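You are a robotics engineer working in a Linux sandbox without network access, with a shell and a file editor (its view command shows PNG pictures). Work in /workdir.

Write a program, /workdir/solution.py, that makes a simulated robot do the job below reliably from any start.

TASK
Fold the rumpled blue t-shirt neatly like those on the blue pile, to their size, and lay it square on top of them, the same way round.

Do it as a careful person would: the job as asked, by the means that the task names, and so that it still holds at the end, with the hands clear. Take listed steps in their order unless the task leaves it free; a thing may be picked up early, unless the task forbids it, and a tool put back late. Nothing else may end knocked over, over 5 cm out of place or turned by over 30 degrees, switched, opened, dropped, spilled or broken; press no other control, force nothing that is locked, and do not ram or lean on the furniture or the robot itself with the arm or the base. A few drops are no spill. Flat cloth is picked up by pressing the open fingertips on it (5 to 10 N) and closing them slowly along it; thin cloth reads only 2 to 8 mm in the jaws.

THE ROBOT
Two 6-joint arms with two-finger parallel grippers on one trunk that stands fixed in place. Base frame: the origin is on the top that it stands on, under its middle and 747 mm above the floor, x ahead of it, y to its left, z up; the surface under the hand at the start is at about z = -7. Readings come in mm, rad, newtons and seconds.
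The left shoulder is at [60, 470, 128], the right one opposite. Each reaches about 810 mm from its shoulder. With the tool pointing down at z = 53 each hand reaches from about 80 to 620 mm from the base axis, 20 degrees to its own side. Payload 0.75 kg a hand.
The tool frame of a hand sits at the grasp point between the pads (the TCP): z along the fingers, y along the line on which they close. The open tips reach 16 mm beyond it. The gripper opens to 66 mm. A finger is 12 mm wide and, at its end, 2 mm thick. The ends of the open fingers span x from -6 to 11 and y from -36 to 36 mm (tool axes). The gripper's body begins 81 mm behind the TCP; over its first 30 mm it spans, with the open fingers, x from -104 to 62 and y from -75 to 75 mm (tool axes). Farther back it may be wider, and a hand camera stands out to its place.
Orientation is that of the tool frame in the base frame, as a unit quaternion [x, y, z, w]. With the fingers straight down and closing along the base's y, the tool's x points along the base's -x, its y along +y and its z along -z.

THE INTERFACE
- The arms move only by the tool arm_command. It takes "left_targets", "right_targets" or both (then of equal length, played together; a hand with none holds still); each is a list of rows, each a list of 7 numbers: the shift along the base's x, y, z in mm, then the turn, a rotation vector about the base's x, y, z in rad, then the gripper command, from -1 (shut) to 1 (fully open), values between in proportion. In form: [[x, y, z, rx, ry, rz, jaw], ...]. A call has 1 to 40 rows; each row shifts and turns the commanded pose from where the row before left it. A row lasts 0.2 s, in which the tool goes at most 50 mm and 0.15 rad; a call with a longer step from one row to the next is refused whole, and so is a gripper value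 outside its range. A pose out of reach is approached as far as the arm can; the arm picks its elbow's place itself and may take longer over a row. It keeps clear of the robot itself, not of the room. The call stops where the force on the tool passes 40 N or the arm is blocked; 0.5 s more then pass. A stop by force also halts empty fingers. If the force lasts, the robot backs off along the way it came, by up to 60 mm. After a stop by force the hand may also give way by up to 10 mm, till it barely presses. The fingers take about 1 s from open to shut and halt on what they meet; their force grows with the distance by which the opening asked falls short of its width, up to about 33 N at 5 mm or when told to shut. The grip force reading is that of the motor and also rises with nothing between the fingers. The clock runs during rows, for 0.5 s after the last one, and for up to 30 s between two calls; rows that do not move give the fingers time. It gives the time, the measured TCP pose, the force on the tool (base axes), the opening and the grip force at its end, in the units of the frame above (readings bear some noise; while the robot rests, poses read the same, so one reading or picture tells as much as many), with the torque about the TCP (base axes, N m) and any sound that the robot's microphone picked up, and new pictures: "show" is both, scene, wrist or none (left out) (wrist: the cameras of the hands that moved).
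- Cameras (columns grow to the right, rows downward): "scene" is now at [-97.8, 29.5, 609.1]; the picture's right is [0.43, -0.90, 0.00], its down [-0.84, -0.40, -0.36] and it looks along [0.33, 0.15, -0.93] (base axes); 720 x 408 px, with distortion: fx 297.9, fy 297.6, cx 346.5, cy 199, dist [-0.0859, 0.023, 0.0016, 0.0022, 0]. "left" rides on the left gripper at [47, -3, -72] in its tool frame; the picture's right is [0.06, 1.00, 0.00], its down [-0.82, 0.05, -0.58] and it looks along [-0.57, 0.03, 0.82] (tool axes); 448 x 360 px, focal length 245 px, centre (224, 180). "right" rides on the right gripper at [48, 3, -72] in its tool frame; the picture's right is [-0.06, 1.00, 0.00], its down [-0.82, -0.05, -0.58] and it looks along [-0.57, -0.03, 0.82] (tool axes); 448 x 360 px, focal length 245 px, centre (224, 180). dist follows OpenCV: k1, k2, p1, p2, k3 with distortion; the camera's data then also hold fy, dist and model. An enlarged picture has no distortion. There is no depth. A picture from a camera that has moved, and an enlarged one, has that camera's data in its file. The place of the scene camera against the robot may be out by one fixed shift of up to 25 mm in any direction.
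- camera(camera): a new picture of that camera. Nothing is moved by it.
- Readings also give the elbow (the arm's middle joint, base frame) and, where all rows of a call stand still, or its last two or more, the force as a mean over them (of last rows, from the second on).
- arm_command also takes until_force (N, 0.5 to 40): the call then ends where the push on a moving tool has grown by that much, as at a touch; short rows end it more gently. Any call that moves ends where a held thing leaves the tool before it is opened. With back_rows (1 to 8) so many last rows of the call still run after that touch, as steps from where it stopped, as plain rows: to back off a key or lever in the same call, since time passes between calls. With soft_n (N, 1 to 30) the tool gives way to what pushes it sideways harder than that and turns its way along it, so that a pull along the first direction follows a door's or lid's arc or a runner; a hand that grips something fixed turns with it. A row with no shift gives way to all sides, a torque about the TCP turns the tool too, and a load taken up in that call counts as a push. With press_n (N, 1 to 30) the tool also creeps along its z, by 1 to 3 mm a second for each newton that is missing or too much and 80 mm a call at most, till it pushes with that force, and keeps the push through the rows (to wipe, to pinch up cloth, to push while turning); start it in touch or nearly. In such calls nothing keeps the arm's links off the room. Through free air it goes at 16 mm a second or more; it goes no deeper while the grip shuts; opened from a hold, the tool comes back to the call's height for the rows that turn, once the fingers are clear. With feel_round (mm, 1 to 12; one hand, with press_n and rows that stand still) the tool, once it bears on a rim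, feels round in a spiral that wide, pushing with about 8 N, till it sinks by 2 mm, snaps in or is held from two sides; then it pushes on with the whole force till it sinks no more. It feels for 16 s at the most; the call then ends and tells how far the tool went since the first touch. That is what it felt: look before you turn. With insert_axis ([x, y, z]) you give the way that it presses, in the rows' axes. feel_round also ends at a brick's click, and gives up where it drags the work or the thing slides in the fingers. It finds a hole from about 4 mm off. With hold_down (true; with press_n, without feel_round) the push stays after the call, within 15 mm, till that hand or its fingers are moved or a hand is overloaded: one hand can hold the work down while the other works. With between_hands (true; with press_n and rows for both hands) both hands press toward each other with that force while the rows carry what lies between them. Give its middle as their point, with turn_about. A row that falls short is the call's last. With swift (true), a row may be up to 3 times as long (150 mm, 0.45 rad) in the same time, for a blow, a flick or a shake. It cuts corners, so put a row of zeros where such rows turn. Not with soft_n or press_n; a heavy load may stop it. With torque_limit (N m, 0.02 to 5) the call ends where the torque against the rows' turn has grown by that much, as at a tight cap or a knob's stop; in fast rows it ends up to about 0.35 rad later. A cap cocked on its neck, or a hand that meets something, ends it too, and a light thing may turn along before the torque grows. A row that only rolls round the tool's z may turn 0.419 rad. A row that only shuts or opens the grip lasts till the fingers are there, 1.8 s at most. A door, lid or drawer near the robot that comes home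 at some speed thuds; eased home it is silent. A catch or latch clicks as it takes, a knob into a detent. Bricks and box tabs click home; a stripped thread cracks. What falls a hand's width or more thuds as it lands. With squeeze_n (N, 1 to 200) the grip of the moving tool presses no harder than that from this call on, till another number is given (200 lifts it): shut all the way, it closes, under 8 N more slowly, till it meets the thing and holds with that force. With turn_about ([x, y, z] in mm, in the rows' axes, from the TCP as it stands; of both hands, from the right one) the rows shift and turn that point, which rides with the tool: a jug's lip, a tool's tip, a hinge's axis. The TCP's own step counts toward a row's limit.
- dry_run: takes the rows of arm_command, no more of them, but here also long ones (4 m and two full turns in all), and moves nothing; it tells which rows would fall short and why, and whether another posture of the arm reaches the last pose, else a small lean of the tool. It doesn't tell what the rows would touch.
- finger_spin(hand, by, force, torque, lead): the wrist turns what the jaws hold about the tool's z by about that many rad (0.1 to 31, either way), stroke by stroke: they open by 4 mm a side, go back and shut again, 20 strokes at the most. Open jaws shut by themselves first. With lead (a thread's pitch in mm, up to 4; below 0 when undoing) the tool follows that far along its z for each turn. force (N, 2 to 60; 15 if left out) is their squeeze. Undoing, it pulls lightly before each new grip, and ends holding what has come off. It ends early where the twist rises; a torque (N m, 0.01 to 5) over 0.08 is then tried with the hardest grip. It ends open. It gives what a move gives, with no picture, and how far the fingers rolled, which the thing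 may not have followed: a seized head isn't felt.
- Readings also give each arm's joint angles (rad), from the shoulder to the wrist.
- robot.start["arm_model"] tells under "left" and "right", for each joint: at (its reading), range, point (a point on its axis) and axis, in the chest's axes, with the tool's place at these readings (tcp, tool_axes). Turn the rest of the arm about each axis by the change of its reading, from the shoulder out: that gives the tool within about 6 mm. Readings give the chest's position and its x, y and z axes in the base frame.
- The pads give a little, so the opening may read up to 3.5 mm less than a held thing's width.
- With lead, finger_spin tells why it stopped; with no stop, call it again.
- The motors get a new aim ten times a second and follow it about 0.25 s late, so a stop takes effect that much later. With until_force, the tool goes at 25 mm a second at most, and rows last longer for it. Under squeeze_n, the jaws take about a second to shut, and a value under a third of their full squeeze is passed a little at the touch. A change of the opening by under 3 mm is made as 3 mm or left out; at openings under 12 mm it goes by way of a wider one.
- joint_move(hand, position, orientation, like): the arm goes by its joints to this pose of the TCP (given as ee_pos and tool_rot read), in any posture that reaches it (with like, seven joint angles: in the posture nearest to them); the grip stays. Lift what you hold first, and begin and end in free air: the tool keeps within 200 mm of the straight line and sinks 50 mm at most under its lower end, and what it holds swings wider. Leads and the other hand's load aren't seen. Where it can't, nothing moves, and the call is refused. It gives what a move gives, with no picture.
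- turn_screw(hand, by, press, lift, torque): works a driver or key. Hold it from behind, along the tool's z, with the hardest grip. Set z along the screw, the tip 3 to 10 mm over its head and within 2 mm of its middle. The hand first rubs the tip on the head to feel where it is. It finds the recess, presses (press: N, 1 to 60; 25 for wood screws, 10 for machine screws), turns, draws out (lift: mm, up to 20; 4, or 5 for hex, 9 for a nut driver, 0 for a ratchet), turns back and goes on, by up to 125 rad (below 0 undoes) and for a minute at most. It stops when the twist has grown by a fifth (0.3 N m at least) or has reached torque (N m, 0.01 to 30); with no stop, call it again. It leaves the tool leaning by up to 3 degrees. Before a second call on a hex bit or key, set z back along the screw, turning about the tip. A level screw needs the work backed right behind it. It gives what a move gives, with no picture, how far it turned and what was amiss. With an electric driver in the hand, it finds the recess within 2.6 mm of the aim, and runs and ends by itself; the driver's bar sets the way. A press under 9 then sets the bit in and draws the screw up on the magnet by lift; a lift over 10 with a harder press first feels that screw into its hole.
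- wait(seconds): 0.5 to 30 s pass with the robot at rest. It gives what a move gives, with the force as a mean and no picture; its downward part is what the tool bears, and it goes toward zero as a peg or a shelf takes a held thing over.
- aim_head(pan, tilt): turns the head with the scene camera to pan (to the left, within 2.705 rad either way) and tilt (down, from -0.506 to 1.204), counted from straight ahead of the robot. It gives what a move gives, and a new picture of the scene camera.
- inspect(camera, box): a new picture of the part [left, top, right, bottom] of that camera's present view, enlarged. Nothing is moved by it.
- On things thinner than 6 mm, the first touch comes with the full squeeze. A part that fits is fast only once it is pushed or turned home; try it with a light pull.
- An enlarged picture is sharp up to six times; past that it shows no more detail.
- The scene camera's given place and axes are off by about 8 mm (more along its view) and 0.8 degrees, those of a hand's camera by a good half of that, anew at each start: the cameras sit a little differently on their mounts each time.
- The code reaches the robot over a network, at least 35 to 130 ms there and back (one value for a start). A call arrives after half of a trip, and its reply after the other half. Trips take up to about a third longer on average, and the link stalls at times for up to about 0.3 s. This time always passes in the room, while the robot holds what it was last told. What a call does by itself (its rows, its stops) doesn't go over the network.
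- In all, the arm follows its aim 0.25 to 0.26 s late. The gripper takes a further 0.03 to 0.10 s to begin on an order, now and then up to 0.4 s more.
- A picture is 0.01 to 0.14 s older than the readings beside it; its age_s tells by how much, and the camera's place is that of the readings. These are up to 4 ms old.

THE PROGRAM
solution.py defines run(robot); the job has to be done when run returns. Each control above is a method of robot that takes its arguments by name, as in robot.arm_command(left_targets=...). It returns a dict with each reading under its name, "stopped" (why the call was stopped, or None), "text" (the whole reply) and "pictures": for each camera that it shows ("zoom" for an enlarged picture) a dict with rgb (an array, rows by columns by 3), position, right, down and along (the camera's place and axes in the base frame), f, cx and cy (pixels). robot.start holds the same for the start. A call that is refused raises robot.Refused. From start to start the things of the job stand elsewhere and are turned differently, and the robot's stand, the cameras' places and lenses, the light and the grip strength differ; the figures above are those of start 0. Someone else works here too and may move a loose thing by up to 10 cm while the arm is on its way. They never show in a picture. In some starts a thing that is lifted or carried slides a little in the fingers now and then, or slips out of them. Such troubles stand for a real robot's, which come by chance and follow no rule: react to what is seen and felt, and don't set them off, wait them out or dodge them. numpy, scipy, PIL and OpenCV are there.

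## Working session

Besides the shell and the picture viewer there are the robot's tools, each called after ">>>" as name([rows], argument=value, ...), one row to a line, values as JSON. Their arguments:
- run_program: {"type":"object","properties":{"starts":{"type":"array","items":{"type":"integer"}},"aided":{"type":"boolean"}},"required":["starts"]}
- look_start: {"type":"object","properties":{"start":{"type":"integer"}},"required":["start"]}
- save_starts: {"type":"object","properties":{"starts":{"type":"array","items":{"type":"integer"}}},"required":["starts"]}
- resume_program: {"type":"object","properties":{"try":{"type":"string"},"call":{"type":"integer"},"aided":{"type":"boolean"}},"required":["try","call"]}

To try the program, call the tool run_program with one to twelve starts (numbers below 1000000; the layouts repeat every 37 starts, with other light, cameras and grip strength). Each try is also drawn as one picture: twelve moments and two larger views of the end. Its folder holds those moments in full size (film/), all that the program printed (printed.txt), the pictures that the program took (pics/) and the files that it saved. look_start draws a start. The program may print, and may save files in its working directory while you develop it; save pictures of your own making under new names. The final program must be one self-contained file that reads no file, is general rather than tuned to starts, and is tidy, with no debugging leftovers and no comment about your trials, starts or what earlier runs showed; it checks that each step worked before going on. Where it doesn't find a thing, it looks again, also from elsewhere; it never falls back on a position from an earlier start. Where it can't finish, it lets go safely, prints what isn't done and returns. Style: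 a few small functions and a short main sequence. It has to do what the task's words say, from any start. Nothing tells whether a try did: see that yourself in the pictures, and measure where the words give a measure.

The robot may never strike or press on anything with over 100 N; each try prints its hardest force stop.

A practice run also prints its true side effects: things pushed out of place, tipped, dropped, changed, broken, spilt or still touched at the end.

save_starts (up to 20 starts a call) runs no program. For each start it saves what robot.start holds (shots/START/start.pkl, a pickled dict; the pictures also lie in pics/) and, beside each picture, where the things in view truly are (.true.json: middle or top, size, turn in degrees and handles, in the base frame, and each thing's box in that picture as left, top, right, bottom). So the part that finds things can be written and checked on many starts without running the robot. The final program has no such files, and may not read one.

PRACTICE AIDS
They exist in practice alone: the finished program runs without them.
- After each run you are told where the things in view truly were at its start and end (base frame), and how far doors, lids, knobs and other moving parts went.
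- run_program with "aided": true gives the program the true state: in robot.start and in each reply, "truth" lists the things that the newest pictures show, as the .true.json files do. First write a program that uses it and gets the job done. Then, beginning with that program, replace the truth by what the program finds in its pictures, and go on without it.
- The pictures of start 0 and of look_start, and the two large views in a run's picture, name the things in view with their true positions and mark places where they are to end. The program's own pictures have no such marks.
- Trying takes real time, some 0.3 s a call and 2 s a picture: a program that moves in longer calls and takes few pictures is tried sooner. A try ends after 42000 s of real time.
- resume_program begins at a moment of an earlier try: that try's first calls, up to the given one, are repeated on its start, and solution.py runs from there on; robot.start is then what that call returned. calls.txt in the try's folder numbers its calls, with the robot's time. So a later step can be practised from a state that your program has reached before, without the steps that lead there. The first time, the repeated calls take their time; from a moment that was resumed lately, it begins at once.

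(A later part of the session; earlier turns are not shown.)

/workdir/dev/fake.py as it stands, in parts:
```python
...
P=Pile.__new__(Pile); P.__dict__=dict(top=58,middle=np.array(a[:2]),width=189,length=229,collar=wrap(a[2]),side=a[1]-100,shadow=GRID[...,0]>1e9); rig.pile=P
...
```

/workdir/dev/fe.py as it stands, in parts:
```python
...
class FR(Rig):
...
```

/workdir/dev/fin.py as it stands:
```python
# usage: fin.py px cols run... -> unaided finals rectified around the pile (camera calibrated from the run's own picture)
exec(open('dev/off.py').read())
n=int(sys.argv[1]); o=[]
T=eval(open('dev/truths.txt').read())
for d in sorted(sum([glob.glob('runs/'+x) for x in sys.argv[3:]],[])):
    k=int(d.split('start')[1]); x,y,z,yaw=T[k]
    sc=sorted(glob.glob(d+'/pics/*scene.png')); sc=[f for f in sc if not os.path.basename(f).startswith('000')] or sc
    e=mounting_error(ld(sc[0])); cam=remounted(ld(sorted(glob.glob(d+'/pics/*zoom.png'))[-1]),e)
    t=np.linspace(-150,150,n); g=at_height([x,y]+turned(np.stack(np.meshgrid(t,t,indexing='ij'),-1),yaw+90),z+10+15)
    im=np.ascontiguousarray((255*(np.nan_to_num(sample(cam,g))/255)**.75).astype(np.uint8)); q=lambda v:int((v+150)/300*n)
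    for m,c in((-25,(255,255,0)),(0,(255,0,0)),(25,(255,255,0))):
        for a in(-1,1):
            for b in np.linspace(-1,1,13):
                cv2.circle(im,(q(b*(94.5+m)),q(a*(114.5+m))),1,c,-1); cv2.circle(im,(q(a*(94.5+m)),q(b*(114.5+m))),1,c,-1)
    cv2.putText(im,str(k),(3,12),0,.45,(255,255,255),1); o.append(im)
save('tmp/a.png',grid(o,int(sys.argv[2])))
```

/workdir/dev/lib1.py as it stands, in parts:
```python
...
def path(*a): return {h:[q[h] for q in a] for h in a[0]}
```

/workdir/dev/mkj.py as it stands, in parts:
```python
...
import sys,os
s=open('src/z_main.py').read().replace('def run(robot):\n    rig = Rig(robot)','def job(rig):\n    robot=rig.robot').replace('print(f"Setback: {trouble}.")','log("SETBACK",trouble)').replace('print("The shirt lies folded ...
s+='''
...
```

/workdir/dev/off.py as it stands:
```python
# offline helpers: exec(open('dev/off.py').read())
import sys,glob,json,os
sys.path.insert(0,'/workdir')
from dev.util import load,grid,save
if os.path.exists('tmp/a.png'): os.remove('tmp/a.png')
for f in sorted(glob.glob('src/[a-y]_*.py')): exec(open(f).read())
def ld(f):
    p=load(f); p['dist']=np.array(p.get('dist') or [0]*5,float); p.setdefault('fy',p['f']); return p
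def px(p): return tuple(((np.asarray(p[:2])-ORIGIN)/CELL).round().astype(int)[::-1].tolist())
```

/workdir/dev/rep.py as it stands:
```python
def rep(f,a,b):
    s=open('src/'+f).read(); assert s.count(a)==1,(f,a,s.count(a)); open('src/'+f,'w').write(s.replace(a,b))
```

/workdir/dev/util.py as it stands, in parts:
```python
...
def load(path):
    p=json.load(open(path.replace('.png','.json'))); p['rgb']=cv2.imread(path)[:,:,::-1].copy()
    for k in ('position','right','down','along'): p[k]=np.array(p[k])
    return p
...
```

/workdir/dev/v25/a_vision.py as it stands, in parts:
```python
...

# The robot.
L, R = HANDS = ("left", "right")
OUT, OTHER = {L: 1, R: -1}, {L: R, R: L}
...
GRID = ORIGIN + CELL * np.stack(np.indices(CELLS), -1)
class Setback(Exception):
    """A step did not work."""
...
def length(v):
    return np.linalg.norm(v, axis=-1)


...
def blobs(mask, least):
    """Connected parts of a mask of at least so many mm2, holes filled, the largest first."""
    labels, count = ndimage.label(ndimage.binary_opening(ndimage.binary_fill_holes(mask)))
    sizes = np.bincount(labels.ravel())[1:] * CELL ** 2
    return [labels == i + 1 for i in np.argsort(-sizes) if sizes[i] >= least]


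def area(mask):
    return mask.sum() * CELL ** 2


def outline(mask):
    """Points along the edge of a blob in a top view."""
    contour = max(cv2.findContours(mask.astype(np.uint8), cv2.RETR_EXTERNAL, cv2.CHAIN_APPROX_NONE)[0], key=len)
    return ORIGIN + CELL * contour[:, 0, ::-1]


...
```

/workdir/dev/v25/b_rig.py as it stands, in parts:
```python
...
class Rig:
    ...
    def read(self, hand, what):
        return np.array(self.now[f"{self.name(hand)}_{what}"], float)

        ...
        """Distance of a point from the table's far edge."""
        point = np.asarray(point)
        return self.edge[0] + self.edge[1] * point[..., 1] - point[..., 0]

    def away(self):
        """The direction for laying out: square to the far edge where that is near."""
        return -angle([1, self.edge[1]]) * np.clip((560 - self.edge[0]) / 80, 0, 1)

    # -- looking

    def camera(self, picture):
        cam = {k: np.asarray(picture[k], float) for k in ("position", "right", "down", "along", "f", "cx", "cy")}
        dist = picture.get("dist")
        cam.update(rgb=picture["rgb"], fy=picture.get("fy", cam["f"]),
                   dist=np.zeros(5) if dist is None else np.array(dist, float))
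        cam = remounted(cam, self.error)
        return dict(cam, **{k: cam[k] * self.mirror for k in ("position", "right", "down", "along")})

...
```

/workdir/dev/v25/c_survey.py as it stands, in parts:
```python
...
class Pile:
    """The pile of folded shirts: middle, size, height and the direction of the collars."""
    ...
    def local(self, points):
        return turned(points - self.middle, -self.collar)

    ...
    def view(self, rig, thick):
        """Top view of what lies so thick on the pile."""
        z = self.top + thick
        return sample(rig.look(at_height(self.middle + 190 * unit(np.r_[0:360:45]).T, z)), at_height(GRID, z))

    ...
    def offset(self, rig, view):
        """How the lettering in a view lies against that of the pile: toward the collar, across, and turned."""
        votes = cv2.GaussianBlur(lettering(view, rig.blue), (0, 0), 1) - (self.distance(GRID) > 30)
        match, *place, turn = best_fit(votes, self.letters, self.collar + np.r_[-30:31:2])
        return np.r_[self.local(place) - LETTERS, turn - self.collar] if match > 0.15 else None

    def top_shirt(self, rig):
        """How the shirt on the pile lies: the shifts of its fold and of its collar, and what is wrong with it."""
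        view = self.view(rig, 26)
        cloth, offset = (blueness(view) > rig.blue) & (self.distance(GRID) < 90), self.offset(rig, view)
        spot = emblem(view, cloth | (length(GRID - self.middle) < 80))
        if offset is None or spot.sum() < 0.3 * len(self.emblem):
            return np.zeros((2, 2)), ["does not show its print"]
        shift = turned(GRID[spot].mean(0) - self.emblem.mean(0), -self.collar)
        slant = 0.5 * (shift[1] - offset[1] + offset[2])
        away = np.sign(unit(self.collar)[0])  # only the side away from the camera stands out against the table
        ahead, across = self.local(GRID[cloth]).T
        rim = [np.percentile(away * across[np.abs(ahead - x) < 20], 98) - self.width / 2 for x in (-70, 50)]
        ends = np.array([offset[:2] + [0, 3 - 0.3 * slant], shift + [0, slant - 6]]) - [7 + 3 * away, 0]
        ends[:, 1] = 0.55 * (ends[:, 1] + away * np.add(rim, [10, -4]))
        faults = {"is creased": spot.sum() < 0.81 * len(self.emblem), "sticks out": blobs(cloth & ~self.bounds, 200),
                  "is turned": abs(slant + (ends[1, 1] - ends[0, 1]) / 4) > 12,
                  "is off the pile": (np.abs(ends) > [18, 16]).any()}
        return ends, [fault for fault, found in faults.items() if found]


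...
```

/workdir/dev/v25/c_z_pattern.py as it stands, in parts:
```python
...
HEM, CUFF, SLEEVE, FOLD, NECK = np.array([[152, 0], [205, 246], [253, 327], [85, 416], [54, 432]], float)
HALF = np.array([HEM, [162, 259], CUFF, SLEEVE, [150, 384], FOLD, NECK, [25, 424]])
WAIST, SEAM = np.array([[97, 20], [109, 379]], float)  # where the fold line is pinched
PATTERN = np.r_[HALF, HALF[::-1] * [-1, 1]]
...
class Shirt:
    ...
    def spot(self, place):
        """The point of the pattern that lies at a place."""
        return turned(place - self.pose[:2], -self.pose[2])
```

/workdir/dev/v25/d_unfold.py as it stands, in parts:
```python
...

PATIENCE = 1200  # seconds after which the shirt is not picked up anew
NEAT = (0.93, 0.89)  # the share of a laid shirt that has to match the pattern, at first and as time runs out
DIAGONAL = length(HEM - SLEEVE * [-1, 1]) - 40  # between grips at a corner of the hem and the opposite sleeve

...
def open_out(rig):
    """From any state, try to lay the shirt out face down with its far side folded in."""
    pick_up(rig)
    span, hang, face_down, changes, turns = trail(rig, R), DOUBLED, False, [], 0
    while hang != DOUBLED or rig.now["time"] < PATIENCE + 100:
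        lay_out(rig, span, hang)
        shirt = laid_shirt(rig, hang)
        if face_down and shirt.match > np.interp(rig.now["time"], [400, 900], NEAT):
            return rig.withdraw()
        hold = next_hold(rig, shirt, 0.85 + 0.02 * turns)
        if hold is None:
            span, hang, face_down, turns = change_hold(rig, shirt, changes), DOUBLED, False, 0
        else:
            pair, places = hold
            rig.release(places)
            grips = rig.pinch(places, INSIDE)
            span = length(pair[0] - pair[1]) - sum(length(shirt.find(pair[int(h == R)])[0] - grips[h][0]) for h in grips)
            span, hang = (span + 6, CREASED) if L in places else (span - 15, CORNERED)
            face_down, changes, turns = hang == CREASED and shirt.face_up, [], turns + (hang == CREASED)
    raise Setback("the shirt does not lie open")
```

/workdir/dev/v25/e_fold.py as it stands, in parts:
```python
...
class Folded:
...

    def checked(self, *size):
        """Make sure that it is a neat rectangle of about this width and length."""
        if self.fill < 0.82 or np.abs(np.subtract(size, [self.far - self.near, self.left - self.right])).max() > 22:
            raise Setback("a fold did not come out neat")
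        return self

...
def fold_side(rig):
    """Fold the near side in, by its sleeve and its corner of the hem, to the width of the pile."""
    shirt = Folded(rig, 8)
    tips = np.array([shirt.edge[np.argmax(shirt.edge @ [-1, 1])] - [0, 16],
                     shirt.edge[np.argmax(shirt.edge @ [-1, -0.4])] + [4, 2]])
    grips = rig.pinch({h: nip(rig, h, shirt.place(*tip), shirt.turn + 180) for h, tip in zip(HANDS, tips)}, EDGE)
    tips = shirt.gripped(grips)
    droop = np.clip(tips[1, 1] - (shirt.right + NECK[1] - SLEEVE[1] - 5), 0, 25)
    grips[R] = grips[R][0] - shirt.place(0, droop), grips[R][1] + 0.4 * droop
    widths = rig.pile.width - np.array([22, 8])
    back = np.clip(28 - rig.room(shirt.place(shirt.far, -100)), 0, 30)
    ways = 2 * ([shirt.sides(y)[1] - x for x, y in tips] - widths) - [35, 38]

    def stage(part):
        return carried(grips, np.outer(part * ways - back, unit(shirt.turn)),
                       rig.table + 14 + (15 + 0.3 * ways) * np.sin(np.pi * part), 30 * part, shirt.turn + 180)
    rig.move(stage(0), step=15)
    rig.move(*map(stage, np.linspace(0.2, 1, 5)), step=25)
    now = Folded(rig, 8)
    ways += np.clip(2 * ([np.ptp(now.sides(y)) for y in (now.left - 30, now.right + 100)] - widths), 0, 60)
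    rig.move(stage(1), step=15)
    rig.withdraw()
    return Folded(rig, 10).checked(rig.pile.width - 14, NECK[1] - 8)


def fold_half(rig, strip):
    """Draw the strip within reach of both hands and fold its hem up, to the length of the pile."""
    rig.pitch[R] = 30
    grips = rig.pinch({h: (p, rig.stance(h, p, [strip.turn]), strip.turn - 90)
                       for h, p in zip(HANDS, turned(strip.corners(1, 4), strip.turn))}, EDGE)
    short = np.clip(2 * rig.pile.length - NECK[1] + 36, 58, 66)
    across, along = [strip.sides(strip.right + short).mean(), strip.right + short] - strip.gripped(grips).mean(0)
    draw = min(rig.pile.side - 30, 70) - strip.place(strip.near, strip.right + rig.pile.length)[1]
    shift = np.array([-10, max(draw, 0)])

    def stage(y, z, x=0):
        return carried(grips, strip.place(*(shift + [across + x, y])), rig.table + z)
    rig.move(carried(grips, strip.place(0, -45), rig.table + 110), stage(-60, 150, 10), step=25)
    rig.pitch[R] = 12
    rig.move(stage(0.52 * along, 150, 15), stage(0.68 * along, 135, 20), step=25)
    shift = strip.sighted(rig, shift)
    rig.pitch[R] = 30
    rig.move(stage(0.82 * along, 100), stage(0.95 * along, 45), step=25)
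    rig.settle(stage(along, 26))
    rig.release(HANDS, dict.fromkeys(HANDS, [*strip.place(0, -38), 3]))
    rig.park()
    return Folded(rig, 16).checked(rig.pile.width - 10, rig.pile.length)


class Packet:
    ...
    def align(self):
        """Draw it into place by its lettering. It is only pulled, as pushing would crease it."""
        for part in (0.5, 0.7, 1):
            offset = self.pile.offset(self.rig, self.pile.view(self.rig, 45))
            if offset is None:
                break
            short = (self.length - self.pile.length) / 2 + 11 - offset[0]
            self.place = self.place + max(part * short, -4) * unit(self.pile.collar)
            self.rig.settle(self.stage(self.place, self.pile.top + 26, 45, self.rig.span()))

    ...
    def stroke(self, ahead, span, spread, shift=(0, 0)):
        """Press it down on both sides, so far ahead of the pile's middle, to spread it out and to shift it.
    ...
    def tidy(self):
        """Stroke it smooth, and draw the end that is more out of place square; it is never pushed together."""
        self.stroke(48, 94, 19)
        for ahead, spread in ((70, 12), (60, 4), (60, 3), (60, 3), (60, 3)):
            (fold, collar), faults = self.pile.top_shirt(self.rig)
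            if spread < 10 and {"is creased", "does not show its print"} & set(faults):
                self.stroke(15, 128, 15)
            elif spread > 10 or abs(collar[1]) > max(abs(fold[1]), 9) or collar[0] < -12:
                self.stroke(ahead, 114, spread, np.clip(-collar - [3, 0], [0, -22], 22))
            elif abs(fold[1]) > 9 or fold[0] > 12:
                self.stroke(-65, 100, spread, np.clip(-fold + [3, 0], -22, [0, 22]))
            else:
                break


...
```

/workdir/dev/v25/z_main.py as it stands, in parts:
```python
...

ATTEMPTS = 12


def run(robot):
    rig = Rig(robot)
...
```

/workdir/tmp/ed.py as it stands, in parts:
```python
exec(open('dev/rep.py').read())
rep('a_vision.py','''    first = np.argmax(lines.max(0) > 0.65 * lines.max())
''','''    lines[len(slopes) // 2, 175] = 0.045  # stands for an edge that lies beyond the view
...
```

View /workdir/tmp/a.png

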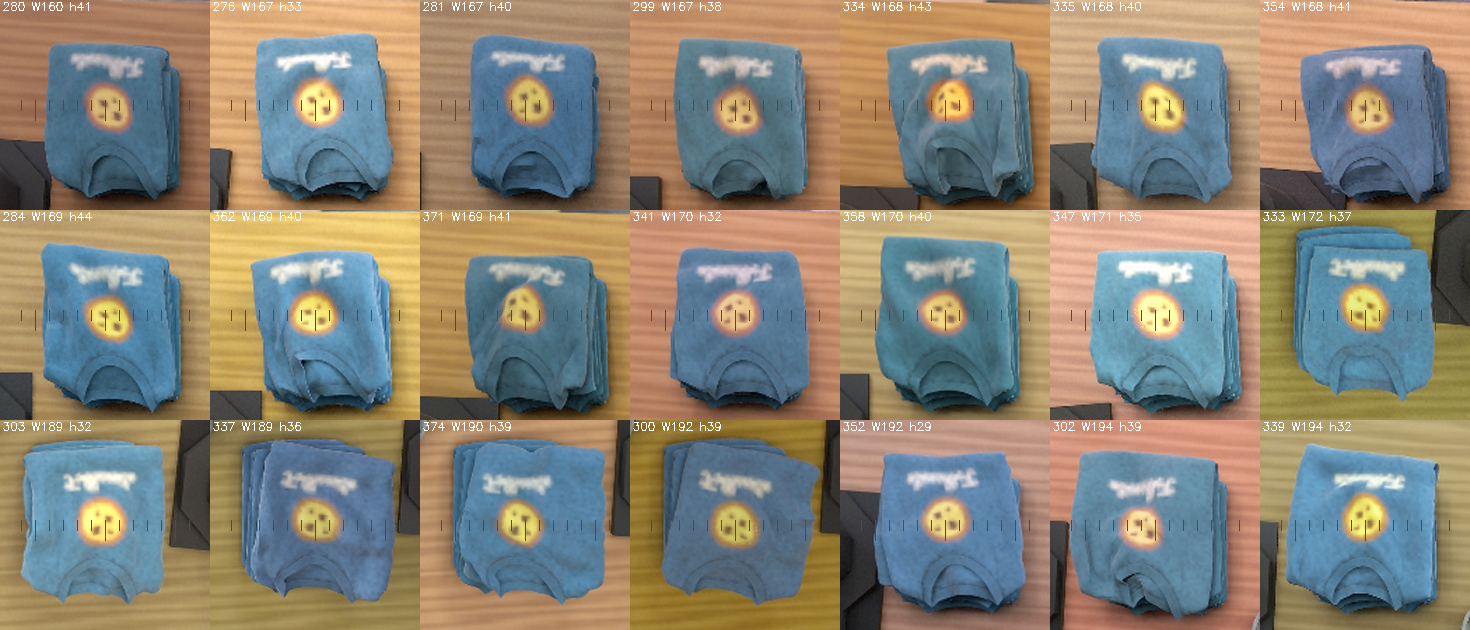

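```bash
cd /workdir && python3 - <<'E'
exec(open('dev/rep.py').read())
rep('c_z_pattern.py','[[97, 20], [109, 379]]','[[94, 20], [105, 379]]')
rep('b_rig.py','''    # -- looking
''','''    def limit(self, strict, lenient):
        """A limit for judging the work, which is eased as time runs out."""
        return np.interp(self.now["time"], [0.5 * PATIENCE, 0.7 * PATIENCE], [strict, lenient])

    # -- looking
''')
rep('d_unfold.py','''PATIENCE = 1200  # seconds after which the shirt is not picked up anew
NEAT = (0.93, 0.89)  # the share of a laid shirt that has to match the pattern, at first and as time runs out
''','')
rep('d_unfold.py','np.interp(rig.now["time"], [400, 900], NEAT)','rig.limit(0.93, 0.89)')
rep('a_vision.py','''# The robot.
''','''ATTEMPTS, PATIENCE = 12, 1500  # after so many attempts or seconds the shirt is not picked up anew

# The robot.
''')
rep('z_main.py','''ATTEMPTS = 12


''','')
rep('e_fold.py','''    def checked(self, *size):
        """Make sure that it is a neat rectangle of about this width and length."""
        if self.fill < 0.82 or np.abs(np.subtract(size, [self.far - self.near, self.left - self.right])).max() > 22:
            raise Setback("a fold did not come out neat")
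''','''    def checked(self, rig, *wanted):
        """Make sure that it is a neat rectangle of about this width and length."""
        size = np.array([self.far - self.near, self.left - self.right])
        if self.fill < 0.82 or np.abs(size - wanted).max() > rig.limit(13, 22):
            raise Setback(f"a fold did not come out neat ({size[0]:.0f} x {size[1]:.0f} mm, {self.fill:.0%} filled)")
''')
rep('e_fold.py','widths = rig.pile.width - np.array([22, 8])','widths = rig.pile.width - np.array([30, 16])  # it widens when it is stroked flat')
rep('e_fold.py','.checked(rig.pile.width - 14, NECK[1] - 8)','.checked(rig, rig.pile.width - 22, NECK[1] - 8)')
rep('e_fold.py','.checked(rig.pile.width - 10, rig.pile.length)','.checked(rig, rig.pile.width - 19, rig.pile.length - 8)')
rep('e_fold.py','/ 2 + 11 - offset[0]','/ 2 + 8 - offset[0]')
rep('e_fold.py','''        for ahead, spread in ((70, 12), (60, 4), (60, 3), (60, 3), (60, 3)):
''','''        across_print = [12, -35]
        for ahead, spread in ((70, 12), (60, 4), (60, 3), (60, 3), (60, 3), (60, 3)):
''')
rep('e_fold.py','''            if spread < 10 and {"is creased", "does not show its print"} & set(faults):
                self.stroke(15, 128, 15)
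''','''            if spread < 10 and across_print and {"is creased", "does not show its print"} & set(faults):
                self.stroke(across_print.pop(0), 120, 15)
''')
s=open('src/c_survey.py').read()
a=s.index('        ends[:, 1] = 0.55'); b=s.index('        return ends, [fault')
s=s[:a]+'''        ends[:, 1] = 0.55 * (ends[:, 1] + away * np.add(rim, [14, 0]))
        flatness = min(breadth(GRID[spot]) / breadth(self.emblem), spot.sum() / len(self.emblem) + 0.04)
        chest = ndimage.binary_erosion(cloth, iterations=3) & (np.abs(self.local(GRID) - shift - [20, 0]) < 65).all(-1)
        faults = {"is creased": flatness < rig.limit(0.87, 0.8),
                  "has a gaping collar": area(view[chest, 2] < 0.56 * np.median(view[chest, 2])) > rig.limit(600, 8000),
                  "sticks out": blobs(cloth & ~self.bounds, 200),
                  "is turned": abs(slant + (ends[1, 1] - ends[0, 1]) / 4) > rig.limit(12, 15),
                  "is off the pile": np.abs(ends).max() > rig.limit(16, 20)}
'''+s[b:]
open('src/c_survey.py','w').write(s)
rep('a_vision.py','''def outline(mask):''','''def breadth(points):
    """The spread of points in the direction in which it is least."""
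    return np.sqrt(np.linalg.eigvalsh(np.cov(points.T))[0])


def outline(mask):''')
E
cat > dev/q3.py <<'E'
import sys; sys.path.insert(0,'/workdir'); __name__='x'
exec(open('dev/fe.py').read()); n=0
for d in pickle.load(open('tmp/q.pkl','rb')):
    if not d['final']: continue
    rig=FR(d['st']); rig.now={'time':300}; f=rig.f; rig.f=d['pf']; P=Pile(rig,d['top']); rig.f=f; e,F=P.top_shirt(rig); n+=1
    if F or d['run'][:3]=='073': print(d['run'][4:],'n',d['n'],e.round().astype(int).ravel(),[x.split()[-1] for x in F],end=' | ')
print(n)
E
python3 dev/q3.py;  python3 dev/fake.py 176 200 186 420 -q | tail -3; grep -h "^FOLDED" runs/0{69,70,71,72}*/log.txt | awk '$(NF-1)>300 && $(NF-2)<200 {print $(NF-1)}' | sort -n | uniq -c | tr -s ' \n' ' '
```

```text
259 n 104 [ -9   6 -13 -16] ['pile'] | 268 n 101 [ -6 -25 -13 -27] ['creased', 'pile'] | 290 n 90 [ 5 -8  5 14] ['turned'] | 299 n 104 [14  0 18  6] ['pile'] | 300 n 107 [-1 20 -2 -7] ['turned', 'pile'] | 302 n 108 [ 18 -24  14 -22] ['creased', 'pile'] | 306 n 112 [18  2 16  1] ['pile'] | 320 n 101 [  5   8   6 -27] ['turned', 'pile'] | 334 n 104 [10  4 -1 19] ['pile'] | 337 n 109 [-2 19 -8 -3] ['turned', 'pile'] | 344 n 99 [ 8 -7  9  5] ['collar'] | 344 n 113 [14 -2 11  4] ['creased'] | 345 n 106 [11 -4 10 20] ['creased', 'collar', 'turned', 'pile'] | 347 n 105 [ 7 12  1 20] ['pile'] | 348 n 98 [-4 15 -8 17] ['collar', 'pile'] | 350 n 80 [ 7 -9  8  8] ['collar'] | 353 n 47 [13 19  9 16] ['pile'] | 354 n 104 [ 8 -6 16 10] ['collar', 'pile'] | 357 n 103 [ -6  -6  -7 -28] ['turned', 'pile'] | 360 n 106 [ -4   3  -7 -25] ['turned', 'pile'] | 361 n 111 [ 8 -2  6  0] ['creased'] | 362 n 104 [ 3 -8  5 12] ['turned'] | 364 n 109 [ 2  3 -3  9] ['collar'] | 368 n 42 [0 0 0 0] ['print'] | 369 n 96 [11 -1  7 -2] ['collar'] | 379 n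 108 [  5 -12   4   2] ['turned'] | 411 n 97 [ -2   8  -9 -15] ['turned'] | 412 n 0 [-5 -5 -6 -9] [] | 413 n 0 [ 4  2  2 -5] ['collar'] | 414 n 0 [-2 -3 -5  1] [] | 415 n 0 [11 -5 13 -1] [] | 416 n 0 [10  7  4 -3] [] | 417 n 0 [ 5 -1  0  0] [] | 418 n 0 [ 6 -9 -2  1] [] | 419 n 0 [-4 -7 -8  3] [] | 420 n 0 [ 6 -6  2  4] ['creased', 'collar'] | 421 n 0 [ 1 -3  0  1] ['creased'] | 77
trail
clear
ok
 1 415 1 417 5 418 5 419 5 420 6 421 6 422 9 423 10 424 6 425 20 426 5 427 11 428 3 429 3 430 2 431 1 432 1 434 2 436 1 439 1 441 
```

```bash
cd /workdir && cp -r src dev/v26; cat src/*.py > solution.py; python3 -c "
import importlib.util as u; s=u.spec_from_file_location('s','solution.py'); m=u.module_from_spec(s); s.loader.exec_module(m); print(m.PATIENCE,m.WAIST)"; grep -n "NEAT\|checked(" solution.py; tail -26 solution.py | head -8; cat dev/fake.py | head -50 | cut -c1-200
```

```text
1500 [94. 20.]
920:    def checked(self, rig, *wanted):
986:    return Folded(rig, 10).checked(rig, rig.pile.width - 22, NECK[1] - 8)
1010:    return Folded(rig, 16).checked(rig, rig.pile.width - 19, rig.pile.length - 8)
        raise Setback("the shirt has not stayed on the pile")
    for fault in rig.pile.top_shirt(rig)[1]:
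        raise Setback(f"the folded shirt {fault}")


# ---------------------------------------------------------------- the job

def run(robot):
# kinematic smoke test of the motion code: python3 dev/fake.py [pilex piley collar E]
exec(open('dev/off.py').read())
import pickle
a=[float(v) for v in sys.argv[1:5] if v!='-q'] or [176,163,186,420]
POSES=[]
class Fake:
    def __init__(s):
        s.start={'time':0,'stopped':None}
        for h in HANDS: s.start.update({h+'_ee_pos':np.array([300,480*OUT[h],240.]),h+'_tool_rot':[0,1,0,0],h+'_finger_gap':40,h+'_force':[0,0,20]})
        s.n=dict(s.start)
    def arm_command(s,**k):
        out=[]
        for h in HANDS:
            rows=k.get(h+'_targets') or []
            for r in rows:
                assert length(r[:3])<=50 and length(r[3:6])<=.15,r
                s.n[h+'_ee_pos']=s.n[h+'_ee_pos']+r[:3]; s.n[h+'_tool_rot']=(Rotation.from_rotvec(r[3:6])*Rotation.from_quat(s.n[h+'_tool_rot'])).as_quat(); s.n[h+'_finger_gap']=max(33*(r[6]+1),5)
            n=len(rows) or 0
        return dict(s.n)
rig=Rig(Fake()); rig.edge=(a[3],0.0)
P=Pile.__new__(Pile); P.__dict__=dict(top=58,middle=np.array(a[:2]),width=189,length=229,collar=wrap(a[2]),side=a[1]-100,shadow=GRID[...,0]>1e9); rig.pile=P
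Pile.offset=lambda *k:np.array([-12.,-8,2])
Pile.view=lambda *k:None
TS=[[[0,3],[2,14]],[[0,3],[2,14]],[[0,18],[2,4]],[[0,3],[-19,4]],[[0,3],[2,4]],[[0,3],[2,4]]]
Pile.top_shirt=lambda *k:(np.array(TS.pop(0)),[])
Pile=lambda *k:P
_poses=Rig.poses
def poses(s,stage):
    r=_poses(s,stage); POSES.append(r); t=[]
    for h,(p,q) in r.items():
        z=q.apply([0,0,1]); o=s.options(h,*stage[h]); i=np.argmin((o[0]*q.inv()).magnitude())
        e=(q*DOWN.inv()).as_euler('ZXY',degrees=True)
        t.append(f"{h[0]} {p.round().astype(int).tolist()} h{e[0]:.0f} r{e[1]:.0f} p{-e[2]:.0f} c{o[1][i]:.0f}")
    if '-q' not in sys.argv: print('  ',' | '.join(t))
    return r
Rig.poses=poses
def poly(pts):
    m=np.zeros(CELLS,np.uint8); cv2.fillPoly(m,[np.int32([px(p) for p in pts])],1); return m>0
M=[]
Folded.sighted=lambda s,rig,g:np.array(g)
wr=peek=lambda *a:0
def shirt_view(rig,*k): return None,(M.pop(0) if len(M)>1 else M[0])
X=min(a[3]-18,372); Y=min(a[1]-95-55,70)+20
def rect(x0,x1,y0,y1): return poly([[x0,y0],[x1,y0],[x1,y1],[x0,y1]])
M[:]=[poly([[X-95+min(u,95),Y-v] for u,v in RIM]),rect(X-170,X,Y-418,Y)]
print('fold_side'); S=fold_side(rig)
F=min(P.side-30,70); BITE=30
M[:]=[rect(X-177,X-7,F-220,F)]
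print('fold_half'); p=fold_half(rig,S)
print('stack'); stack(rig,p)
```

>>> run_program(starts=[422,423,424,425,426,427,428,429,430,431,432,433], aided=false)

```text
start 422: the program ran to its end; ended at 1262 s after 672 calls; force stops 0; side effects: none; picture: runs/074_start422/film.png
truly, at the start (base frame, mm): rumpled blue t-shirt middle [117.0, 170.0, 24.0], its own corners (two of the hem, then the upper outer ends) [[132.0, 159.0, -1.0], [116.0, 223.0, 0.0], [106.0, 264.0, 4.0], [159.0, 81.0, -1.0]], the middle of its top edge [150.0, 280.0, 0.0], 24% lying open; folded blue t-shirt middle [135.0, -233.0, 50.0], turned -83.0 degrees; folded blue t-shirt middle [148.0, -232.0, 29.0], turned -82.0 degrees; folded blue t-shirt middle [139.0, -230.0, 8.0], turned -85.0 degrees
truly, at the end (base frame, mm): rumpled blue t-shirt middle [126.0, -238.0, 74.0], its own corners (two of the hem, then the upper outer ends) [[197.0, -241.0, 74.0], [195.0, -260.0, 68.0], [154.0, -180.0, 73.0], [155.0, -273.0, 87.0]], the middle of its top edge [230.0, -236.0, 62.0], 26% lying open; folded blue t-shirt middle [137.0, -232.0, 50.0], turned -86.0 degrees; folded blue t-shirt middle [146.0, -233.0, 29.0], turned -85.0 degrees; folded blue t-shirt middle [139.0, -233.0, 8.0], turned -85.0 degrees
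Setback: a fold did not come out neat (183 x 224 mm, 92% filled).
Setback: the folded shirt is creased.
Setback: the shirt slipped out of the fingers.
The shirt lies folded on the pile.

start 423: the program ran to its end; ended at 388 s after 226 calls; force stops 0; side effects: none; picture: runs/074_start423/film.png
truly, at the start (base frame, mm): rumpled blue t-shirt middle [224.0, -90.0, 17.0], its own corners (two of the hem, then the upper outer ends) [[210.0, -77.0, -8.0], [219.0, -143.0, -7.0], [226.0, -185.0, -3.0], [191.0, 3.0, -8.0]], the middle of its top edge [180.0, -196.0, -7.0], 24% lying open; folded blue t-shirt middle [176.0, 239.0, 43.0], turned 91.0 degrees; folded blue t-shirt middle [163.0, 239.0, 22.0], turned 92.0 degrees; folded blue t-shirt middle [171.0, 236.0, 1.0], turned 90.0 degrees
truly, at the end (base frame, mm): rumpled blue t-shirt middle [171.0, 250.0, 65.0], its own corners (two of the hem, then the upper outer ends) [[80.0, 233.0, 61.0], [72.0, 305.0, 65.0], [141.0, 195.0, 72.0], [133.0, 315.0, 71.0]], the middle of its top edge [61.0, 232.0, 52.0], 27% lying open; folded blue t-shirt middle [175.0, 239.0, 43.0], turned 91.0 degrees; folded blue t-shirt middle [162.0, 239.0, 22.0], turned 92.0 degrees; folded blue t-shirt middle [171.0, 236.0, 1.0], turned 90.0 degrees
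The shirt lies folded on the pile.

start 424: the program ran to its end; ended at 746 s after 417 calls; force stops 0; side effects: none; picture: runs/074_start424/film.png
truly, at the start (base frame, mm): rumpled blue t-shirt middle [283.0, -221.0, 24.0], its own corners (two of the hem, then the upper outer ends) [[264.0, -224.0, -1.0], [321.0, -258.0, -1.0], [358.0, -278.0, 3.0], [189.0, -189.0, -1.0]], the middle of its top edge [339.0, -321.0, -1.0], 24% lying open; folded blue t-shirt middle [209.0, 201.0, 50.0], turned 95.0 degrees; folded blue t-shirt middle [196.0, 201.0, 29.0], turned 96.0 degrees; folded blue t-shirt middle [205.0, 198.0, 8.0], turned 93.0 degrees
truly, at the end (base frame, mm): rumpled blue t-shirt middle [212.0, 206.0, 74.0], its own corners (two of the hem, then the upper outer ends) [[121.0, 172.0, 65.0], [127.0, 206.0, 65.0], [190.0, 149.0, 83.0], [177.0, 248.0, 69.0]], the middle of its top edge [106.0, 181.0, 62.0], 25% lying open; folded blue t-shirt middle [206.0, 201.0, 50.0], turned 96.0 degrees; folded blue t-shirt middle [196.0, 202.0, 29.0], turned 96.0 degrees; folded blue t-shirt middle [205.0, 200.0, 8.0], turned 93.0 degrees
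Setback: the folded shirt is creased.
The shirt lies folded on the pile.

start 425: the program ran to its end; ended at 1097 s after 573 calls; force stops 1, the hardest at 40 N; side effects: none; picture: runs/074_start425/film.png
truly, at the start (base frame, mm): rumpled blue t-shirt middle [163.0, 197.0, 20.0], its own corners (two of the hem, then the upper outer ends) [[181.0, 193.0, -5.0], [140.0, 246.0, -5.0], [114.0, 279.0, -1.0], [238.0, 133.0, -5.0]], the middle of its top edge [147.0, 311.0, -5.0], 24% lying open; folded blue t-shirt middle [195.0, -200.0, 46.0], turned -84.0 degrees; folded blue t-shirt middle [208.0, -199.0, 25.0], turned -83.0 degrees; folded blue t-shirt middle [199.0, -197.0, 4.0], turned -85.0 degrees
truly, at the end (base frame, mm): rumpled blue t-shirt middle [194.0, -203.0, 69.0], its own corners (two of the hem, then the upper outer ends) [[293.0, -185.0, 74.0], [238.0, -245.0, 68.0], [229.0, -157.0, 65.0], [207.0, -234.0, 77.0]], the middle of its top edge [303.0, -200.0, 67.0], 27% lying open; folded blue t-shirt middle [196.0, -196.0, 46.0], turned -86.0 degrees; folded blue t-shirt middle [206.0, -198.0, 25.0], turned -84.0 degrees; folded blue t-shirt middle [198.0, -197.0, 4.0], turned -85.0 degrees
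Setback: a fold did not come out neat (186 x 219 mm, 88% filled).
The shirt lies folded on the pile.

start 426: the program ran to its end; ended at 614 s after 381 calls; force stops 0; side effects: shop shirt is still touched; picture: runs/074_start426/film.png
truly, at the start (base frame, mm): rumpled blue t-shirt middle [58.0, -216.0, 16.0], its own corners (two of the hem, then the upper outer ends) [[39.0, -213.0, -8.0], [84.0, -262.0, -8.0], [113.0, -293.0, -4.0], [-22.0, -157.0, -9.0]], the middle of its top edge [82.0, -328.0, -8.0], 24% lying open
truly, at the end (base frame, mm): rumpled blue t-shirt middle [320.0, -154.0, -138.0], its own corners (two of the hem, then the upper outer ends) [[277.0, -181.0, -222.0], [280.0, -201.0, -204.0], [393.0, -194.0, -211.0], [324.0, -78.0, -163.0]], the middle of its top edge [331.0, -120.0, -151.0], 11% lying open; folded blue t-shirt middle [45.0, 181.0, 0.0], turned 92.0 degrees; folded blue t-shirt middle [49.0, 184.0, 42.0], turned 93.0 degrees; folded blue t-shirt middle [36.0, 184.0, 21.0], turned 94.0 degrees
Setback: a fold did not come out neat (202 x 427 mm, 85% filled).
Setback: the shirt is not in sight.
Setback: the fingers did not catch the cloth.
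Setback: the fingers did not catch the cloth.
Setback: an arm did not get to its place.
Setback: it found no way there; nothing moved.
Setback: it found no way there; nothing moved.
Setback: it found no way there; nothing moved.
Setback: it found no way there; nothing moved.
Setback: it found no way there; nothing moved.
Setback: it found no way there; nothing moved.
Setback: it found no way there; nothing moved.
The hands could not be cleared: it found no way there; nothing moved.
Not done: the shirt does not lie neatly folded on the pile.

start 427: the program ran to its end; ended at 307 s after 159 calls; force stops 0; side effects: none; picture: runs/074_start427/film.png
truly, at the start (base frame, mm): rumpled blue t-shirt middle [240.0, -166.0, 21.0], its own corners (two of the hem, then the upper outer ends) [[223.0, -156.0, -4.0], [248.0, -219.0, -3.0], [264.0, -258.0, 1.0], [186.0, -83.0, -4.0]], the middle of its top edge [222.0, -279.0, -3.0], 24% lying open; folded blue t-shirt middle [168.0, 249.0, 47.0], turned 91.0 degrees; folded blue t-shirt middle [155.0, 250.0, 26.0], turned 92.0 degrees; folded blue t-shirt middle [163.0, 246.0, 5.0], turned 90.0 degrees
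truly, at the end (base frame, mm): rumpled blue t-shirt middle [182.0, 234.0, 71.0], its own corners (two of the hem, then the upper outer ends) [[106.0, 192.0, 66.0], [111.0, 227.0, 73.0], [144.0, 185.0, 79.0], [191.0, 237.0, 63.0]], the middle of its top edge [101.0, 228.0, 63.0], 26% lying open; folded blue t-shirt middle [167.0, 249.0, 47.0], turned 91.0 degrees; folded blue t-shirt middle [155.0, 250.0, 26.0], turned 92.0 degrees; folded blue t-shirt middle [163.0, 247.0, 5.0], turned 90.0 degrees
The shirt lies folded on the pile.

start 428: the program ran to its end; ended at 301 s after 156 calls; force stops 0; side effects: none; picture: runs/074_start428/film.png
truly, at the start (base frame, mm): rumpled blue t-shirt middle [279.0, -72.0, 22.0], its own corners (two of the hem, then the upper outer ends) [[260.0, -68.0, -2.0], [304.0, -118.0, -2.0], [333.0, -150.0, 2.0], [200.0, -12.0, -2.0]], the middle of its top edge [301.0, -184.0, -2.0], 24% lying open; folded blue t-shirt middle [237.0, 298.0, 49.0], turned 93.0 degrees; folded blue t-shirt middle [224.0, 298.0, 27.0], turned 94.0 degrees; folded blue t-shirt middle [233.0, 295.0, 7.0], turned 91.0 degrees
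truly, at the end (base frame, mm): rumpled blue t-shirt middle [238.0, 301.0, 74.0], its own corners (two of the hem, then the upper outer ends) [[159.0, 273.0, 70.0], [161.0, 301.0, 68.0], [217.0, 249.0, 80.0], [202.0, 361.0, 71.0]], the middle of its top edge [136.0, 274.0, 61.0], 24% lying open; folded blue t-shirt middle [237.0, 298.0, 49.0], turned 93.0 degrees; folded blue t-shirt middle [224.0, 298.0, 27.0], turned 94.0 degrees; folded blue t-shirt middle [233.0, 296.0, 7.0], turned 91.0 degrees
The shirt lies folded on the pile.

start 429: the program ran to its end; ended at 290 s after 153 calls; force stops 0; side effects: none; picture: runs/074_start429/film.png
truly, at the start (base frame, mm): rumpled blue t-shirt middle [235.0, -209.0, 19.0], its own corners (two of the hem, then the upper outer ends) [[221.0, -196.0, -6.0], [228.0, -262.0, -6.0], [233.0, -304.0, -2.0], [205.0, -115.0, -6.0]], the middle of its top edge [188.0, -314.0, -6.0], 24% lying open; folded blue t-shirt middle [202.0, 172.0, 45.0], turned 90.0 degrees; folded blue t-shirt middle [189.0, 173.0, 24.0], turned 91.0 degrees; folded blue t-shirt middle [197.0, 169.0, 3.0], turned 88.0 degrees
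truly, at the end (base frame, mm): rumpled blue t-shirt middle [204.0, 173.0, 68.0], its own corners (two of the hem, then the upper outer ends) [[111.0, 157.0, 63.0], [131.0, 197.0, 62.0], [176.0, 127.0, 74.0], [185.0, 215.0, 64.0]], the middle of its top edge [91.0, 157.0, 57.0], 26% lying open; folded blue t-shirt middle [201.0, 172.0, 45.0], turned 90.0 degrees; folded blue t-shirt middle [188.0, 173.0, 24.0], turned 91.0 degrees; folded blue t-shirt middle [197.0, 170.0, 3.0], turned 88.0 degrees
The shirt lies folded on the pile.

start 430: the program ran to its end; ended at 930 s after 491 calls; force stops 0; side effects: none; picture: runs/074_start430/film.png
truly, at the start (base frame, mm): rumpled blue t-shirt middle [126.0, -220.0, 25.0], its own corners (two of the hem, then the upper outer ends) [[110.0, -211.0, 1.0], [135.0, -273.0, 1.0], [152.0, -312.0, 5.0], [71.0, -138.0, 0.0]], the middle of its top edge [111.0, -334.0, 1.0], 24% lying open; folded blue t-shirt middle [114.0, 224.0, 51.0], turned 96.0 degrees; folded blue t-shirt middle [101.0, 223.0, 30.0], turned 97.0 degrees; folded blue t-shirt middle [110.0, 221.0, 9.0], turned 95.0 degrees
truly, at the end (base frame, mm): rumpled blue t-shirt middle [131.0, 210.0, 73.0], its own corners (two of the hem, then the upper outer ends) [[41.0, 185.0, 74.0], [37.0, 218.0, 68.0], [115.0, 158.0, 76.0], [126.0, 247.0, 71.0]], the middle of its top edge [14.0, 202.0, 63.0], 27% lying open; folded blue t-shirt middle [113.0, 225.0, 51.0], turned 96.0 degrees; folded blue t-shirt middle [101.0, 223.0, 30.0], turned 97.0 degrees; folded blue t-shirt middle [110.0, 221.0, 9.0], turned 95.0 degrees
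Setback: the fingers did not catch the cloth.
The shirt lies folded on the pile.

start 431: the program ran to its end; ended at 670 s after 357 calls; force stops 0; side effects: none; picture: runs/074_start431/film.png
truly, at the start (base frame, mm): rumpled blue t-shirt middle [130.0, 190.0, 25.0], its own corners (two of the hem, then the upper outer ends) [[148.0, 186.0, 1.0], [107.0, 239.0, 1.0], [81.0, 272.0, 5.0], [205.0, 126.0, 1.0]], the middle of its top edge [114.0, 304.0, 1.0], 24% lying open; folded blue t-shirt middle [123.0, -234.0, 52.0], turned -88.0 degrees; folded blue t-shirt middle [136.0, -235.0, 31.0], turned -87.0 degrees; folded blue t-shirt middle [128.0, -231.0, 10.0], turned -90.0 degrees
truly, at the end (base frame, mm): rumpled blue t-shirt middle [112.0, -233.0, 76.0], its own corners (two of the hem, then the upper outer ends) [[196.0, -180.0, 65.0], [189.0, -246.0, 80.0], [144.0, -175.0, 72.0], [126.0, -271.0, 82.0]], the middle of its top edge [223.0, -262.0, 64.0], 26% lying open; folded blue t-shirt middle [124.0, -235.0, 52.0], turned -88.0 degrees; folded blue t-shirt middle [137.0, -235.0, 31.0], turned -87.0 degrees; folded blue t-shirt middle [128.0, -231.0, 10.0], turned -90.0 degrees
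The shirt lies folded on the pile.

start 432: the program ran to its end; ended at 705 s after 388 calls; force stops 0; side effects: none; picture: runs/074_start432/film.png
truly, at the start (base frame, mm): rumpled blue t-shirt middle [173.0, -183.0, 23.0], its own corners (two of the hem, then the upper outer ends) [[156.0, -173.0, -2.0], [181.0, -235.0, -2.0], [198.0, -274.0, 2.0], [118.0, -100.0, -2.0]], the middle of its top edge [157.0, -297.0, -2.0], 24% lying open; folded blue t-shirt middle [216.0, 209.0, 49.0], turned 89.0 degrees; folded blue t-shirt middle [203.0, 210.0, 28.0], turned 91.0 degrees; folded blue t-shirt middle [212.0, 207.0, 7.0], turned 88.0 degrees
truly, at the end (base frame, mm): rumpled blue t-shirt middle [220.0, 199.0, 73.0], its own corners (two of the hem, then the upper outer ends) [[159.0, 210.0, 75.0], [134.0, 217.0, 72.0], [195.0, 138.0, 81.0], [179.0, 224.0, 75.0]], the middle of its top edge [106.0, 188.0, 61.0], 26% lying open; folded blue t-shirt middle [207.0, 201.0, 49.0], turned 95.0 degrees; folded blue t-shirt middle [196.0, 198.0, 28.0], turned 96.0 degrees; folded blue t-shirt middle [203.0, 196.0, 7.0], turned 93.0 degrees
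Setback: the folded shirt has a gaping collar.
Setback: the shirt slipped out of the fingers.
The shirt lies folded on the pile.

start 433: the program ran to its end; ended at 293 s after 164 calls; force stops 0; side effects: none; picture: runs/074_start433/film.png
truly, at the start (base frame, mm): rumpled blue t-shirt middle [246.0, -270.0, 20.0], its own corners (two of the hem, then the upper outer ends) [[228.0, -266.0, -5.0], [270.0, -318.0, -5.0], [297.0, -351.0, -1.0], [170.0, -207.0, -5.0]], the middle of its top edge [263.0, -384.0, -5.0], 24% lying open; folded blue t-shirt middle [188.0, 191.0, 46.0], turned 91.0 degrees; folded blue t-shirt middle [175.0, 192.0, 25.0], turned 92.0 degrees; folded blue t-shirt middle [183.0, 189.0, 4.0], turned 89.0 degrees
truly, at the end (base frame, mm): rumpled blue t-shirt middle [191.0, 192.0, 69.0], its own corners (two of the hem, then the upper outer ends) [[103.0, 174.0, 71.0], [115.0, 229.0, 63.0], [162.0, 130.0, 73.0], [157.0, 231.0, 69.0]], the middle of its top edge [75.0, 173.0, 62.0], 27% lying open; folded blue t-shirt middle [187.0, 191.0, 46.0], turned 91.0 degrees; folded blue t-shirt middle [174.0, 192.0, 25.0], turned 92.0 degrees; folded blue t-shirt middle [183.0, 189.0, 4.0], turned 89.0 degrees
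The shirt lies folded on the pile.
```

```bash
cd /workdir; cp solution.py dev/final_v26.py; python3 - <<'E'
T=eval(open('dev/truths.txt').read())
T.update({422:(137,-232,50,-86),423:(175,239,43,91),424:(206,201,50,96),425:(196,-196,46,-86),426:(49,184,42,93),427:(167,249,47,91),428:(237,298,49,93),429:(201,172,45,90),430:(113,225,51,96),431:(124,-235,52,-88),432:(207,201,49,95),433:(187,191,46,91)})
open('dev/truths.txt','w').write(repr(T))
E
sed -i 's/94\.5/87.5/g; s/114\.5/107.5/g; s/z+10+15/z+10+18/' dev/fin.py; python3 dev/fin.py 300 4 '074_*'
```

```text
(no output)
```

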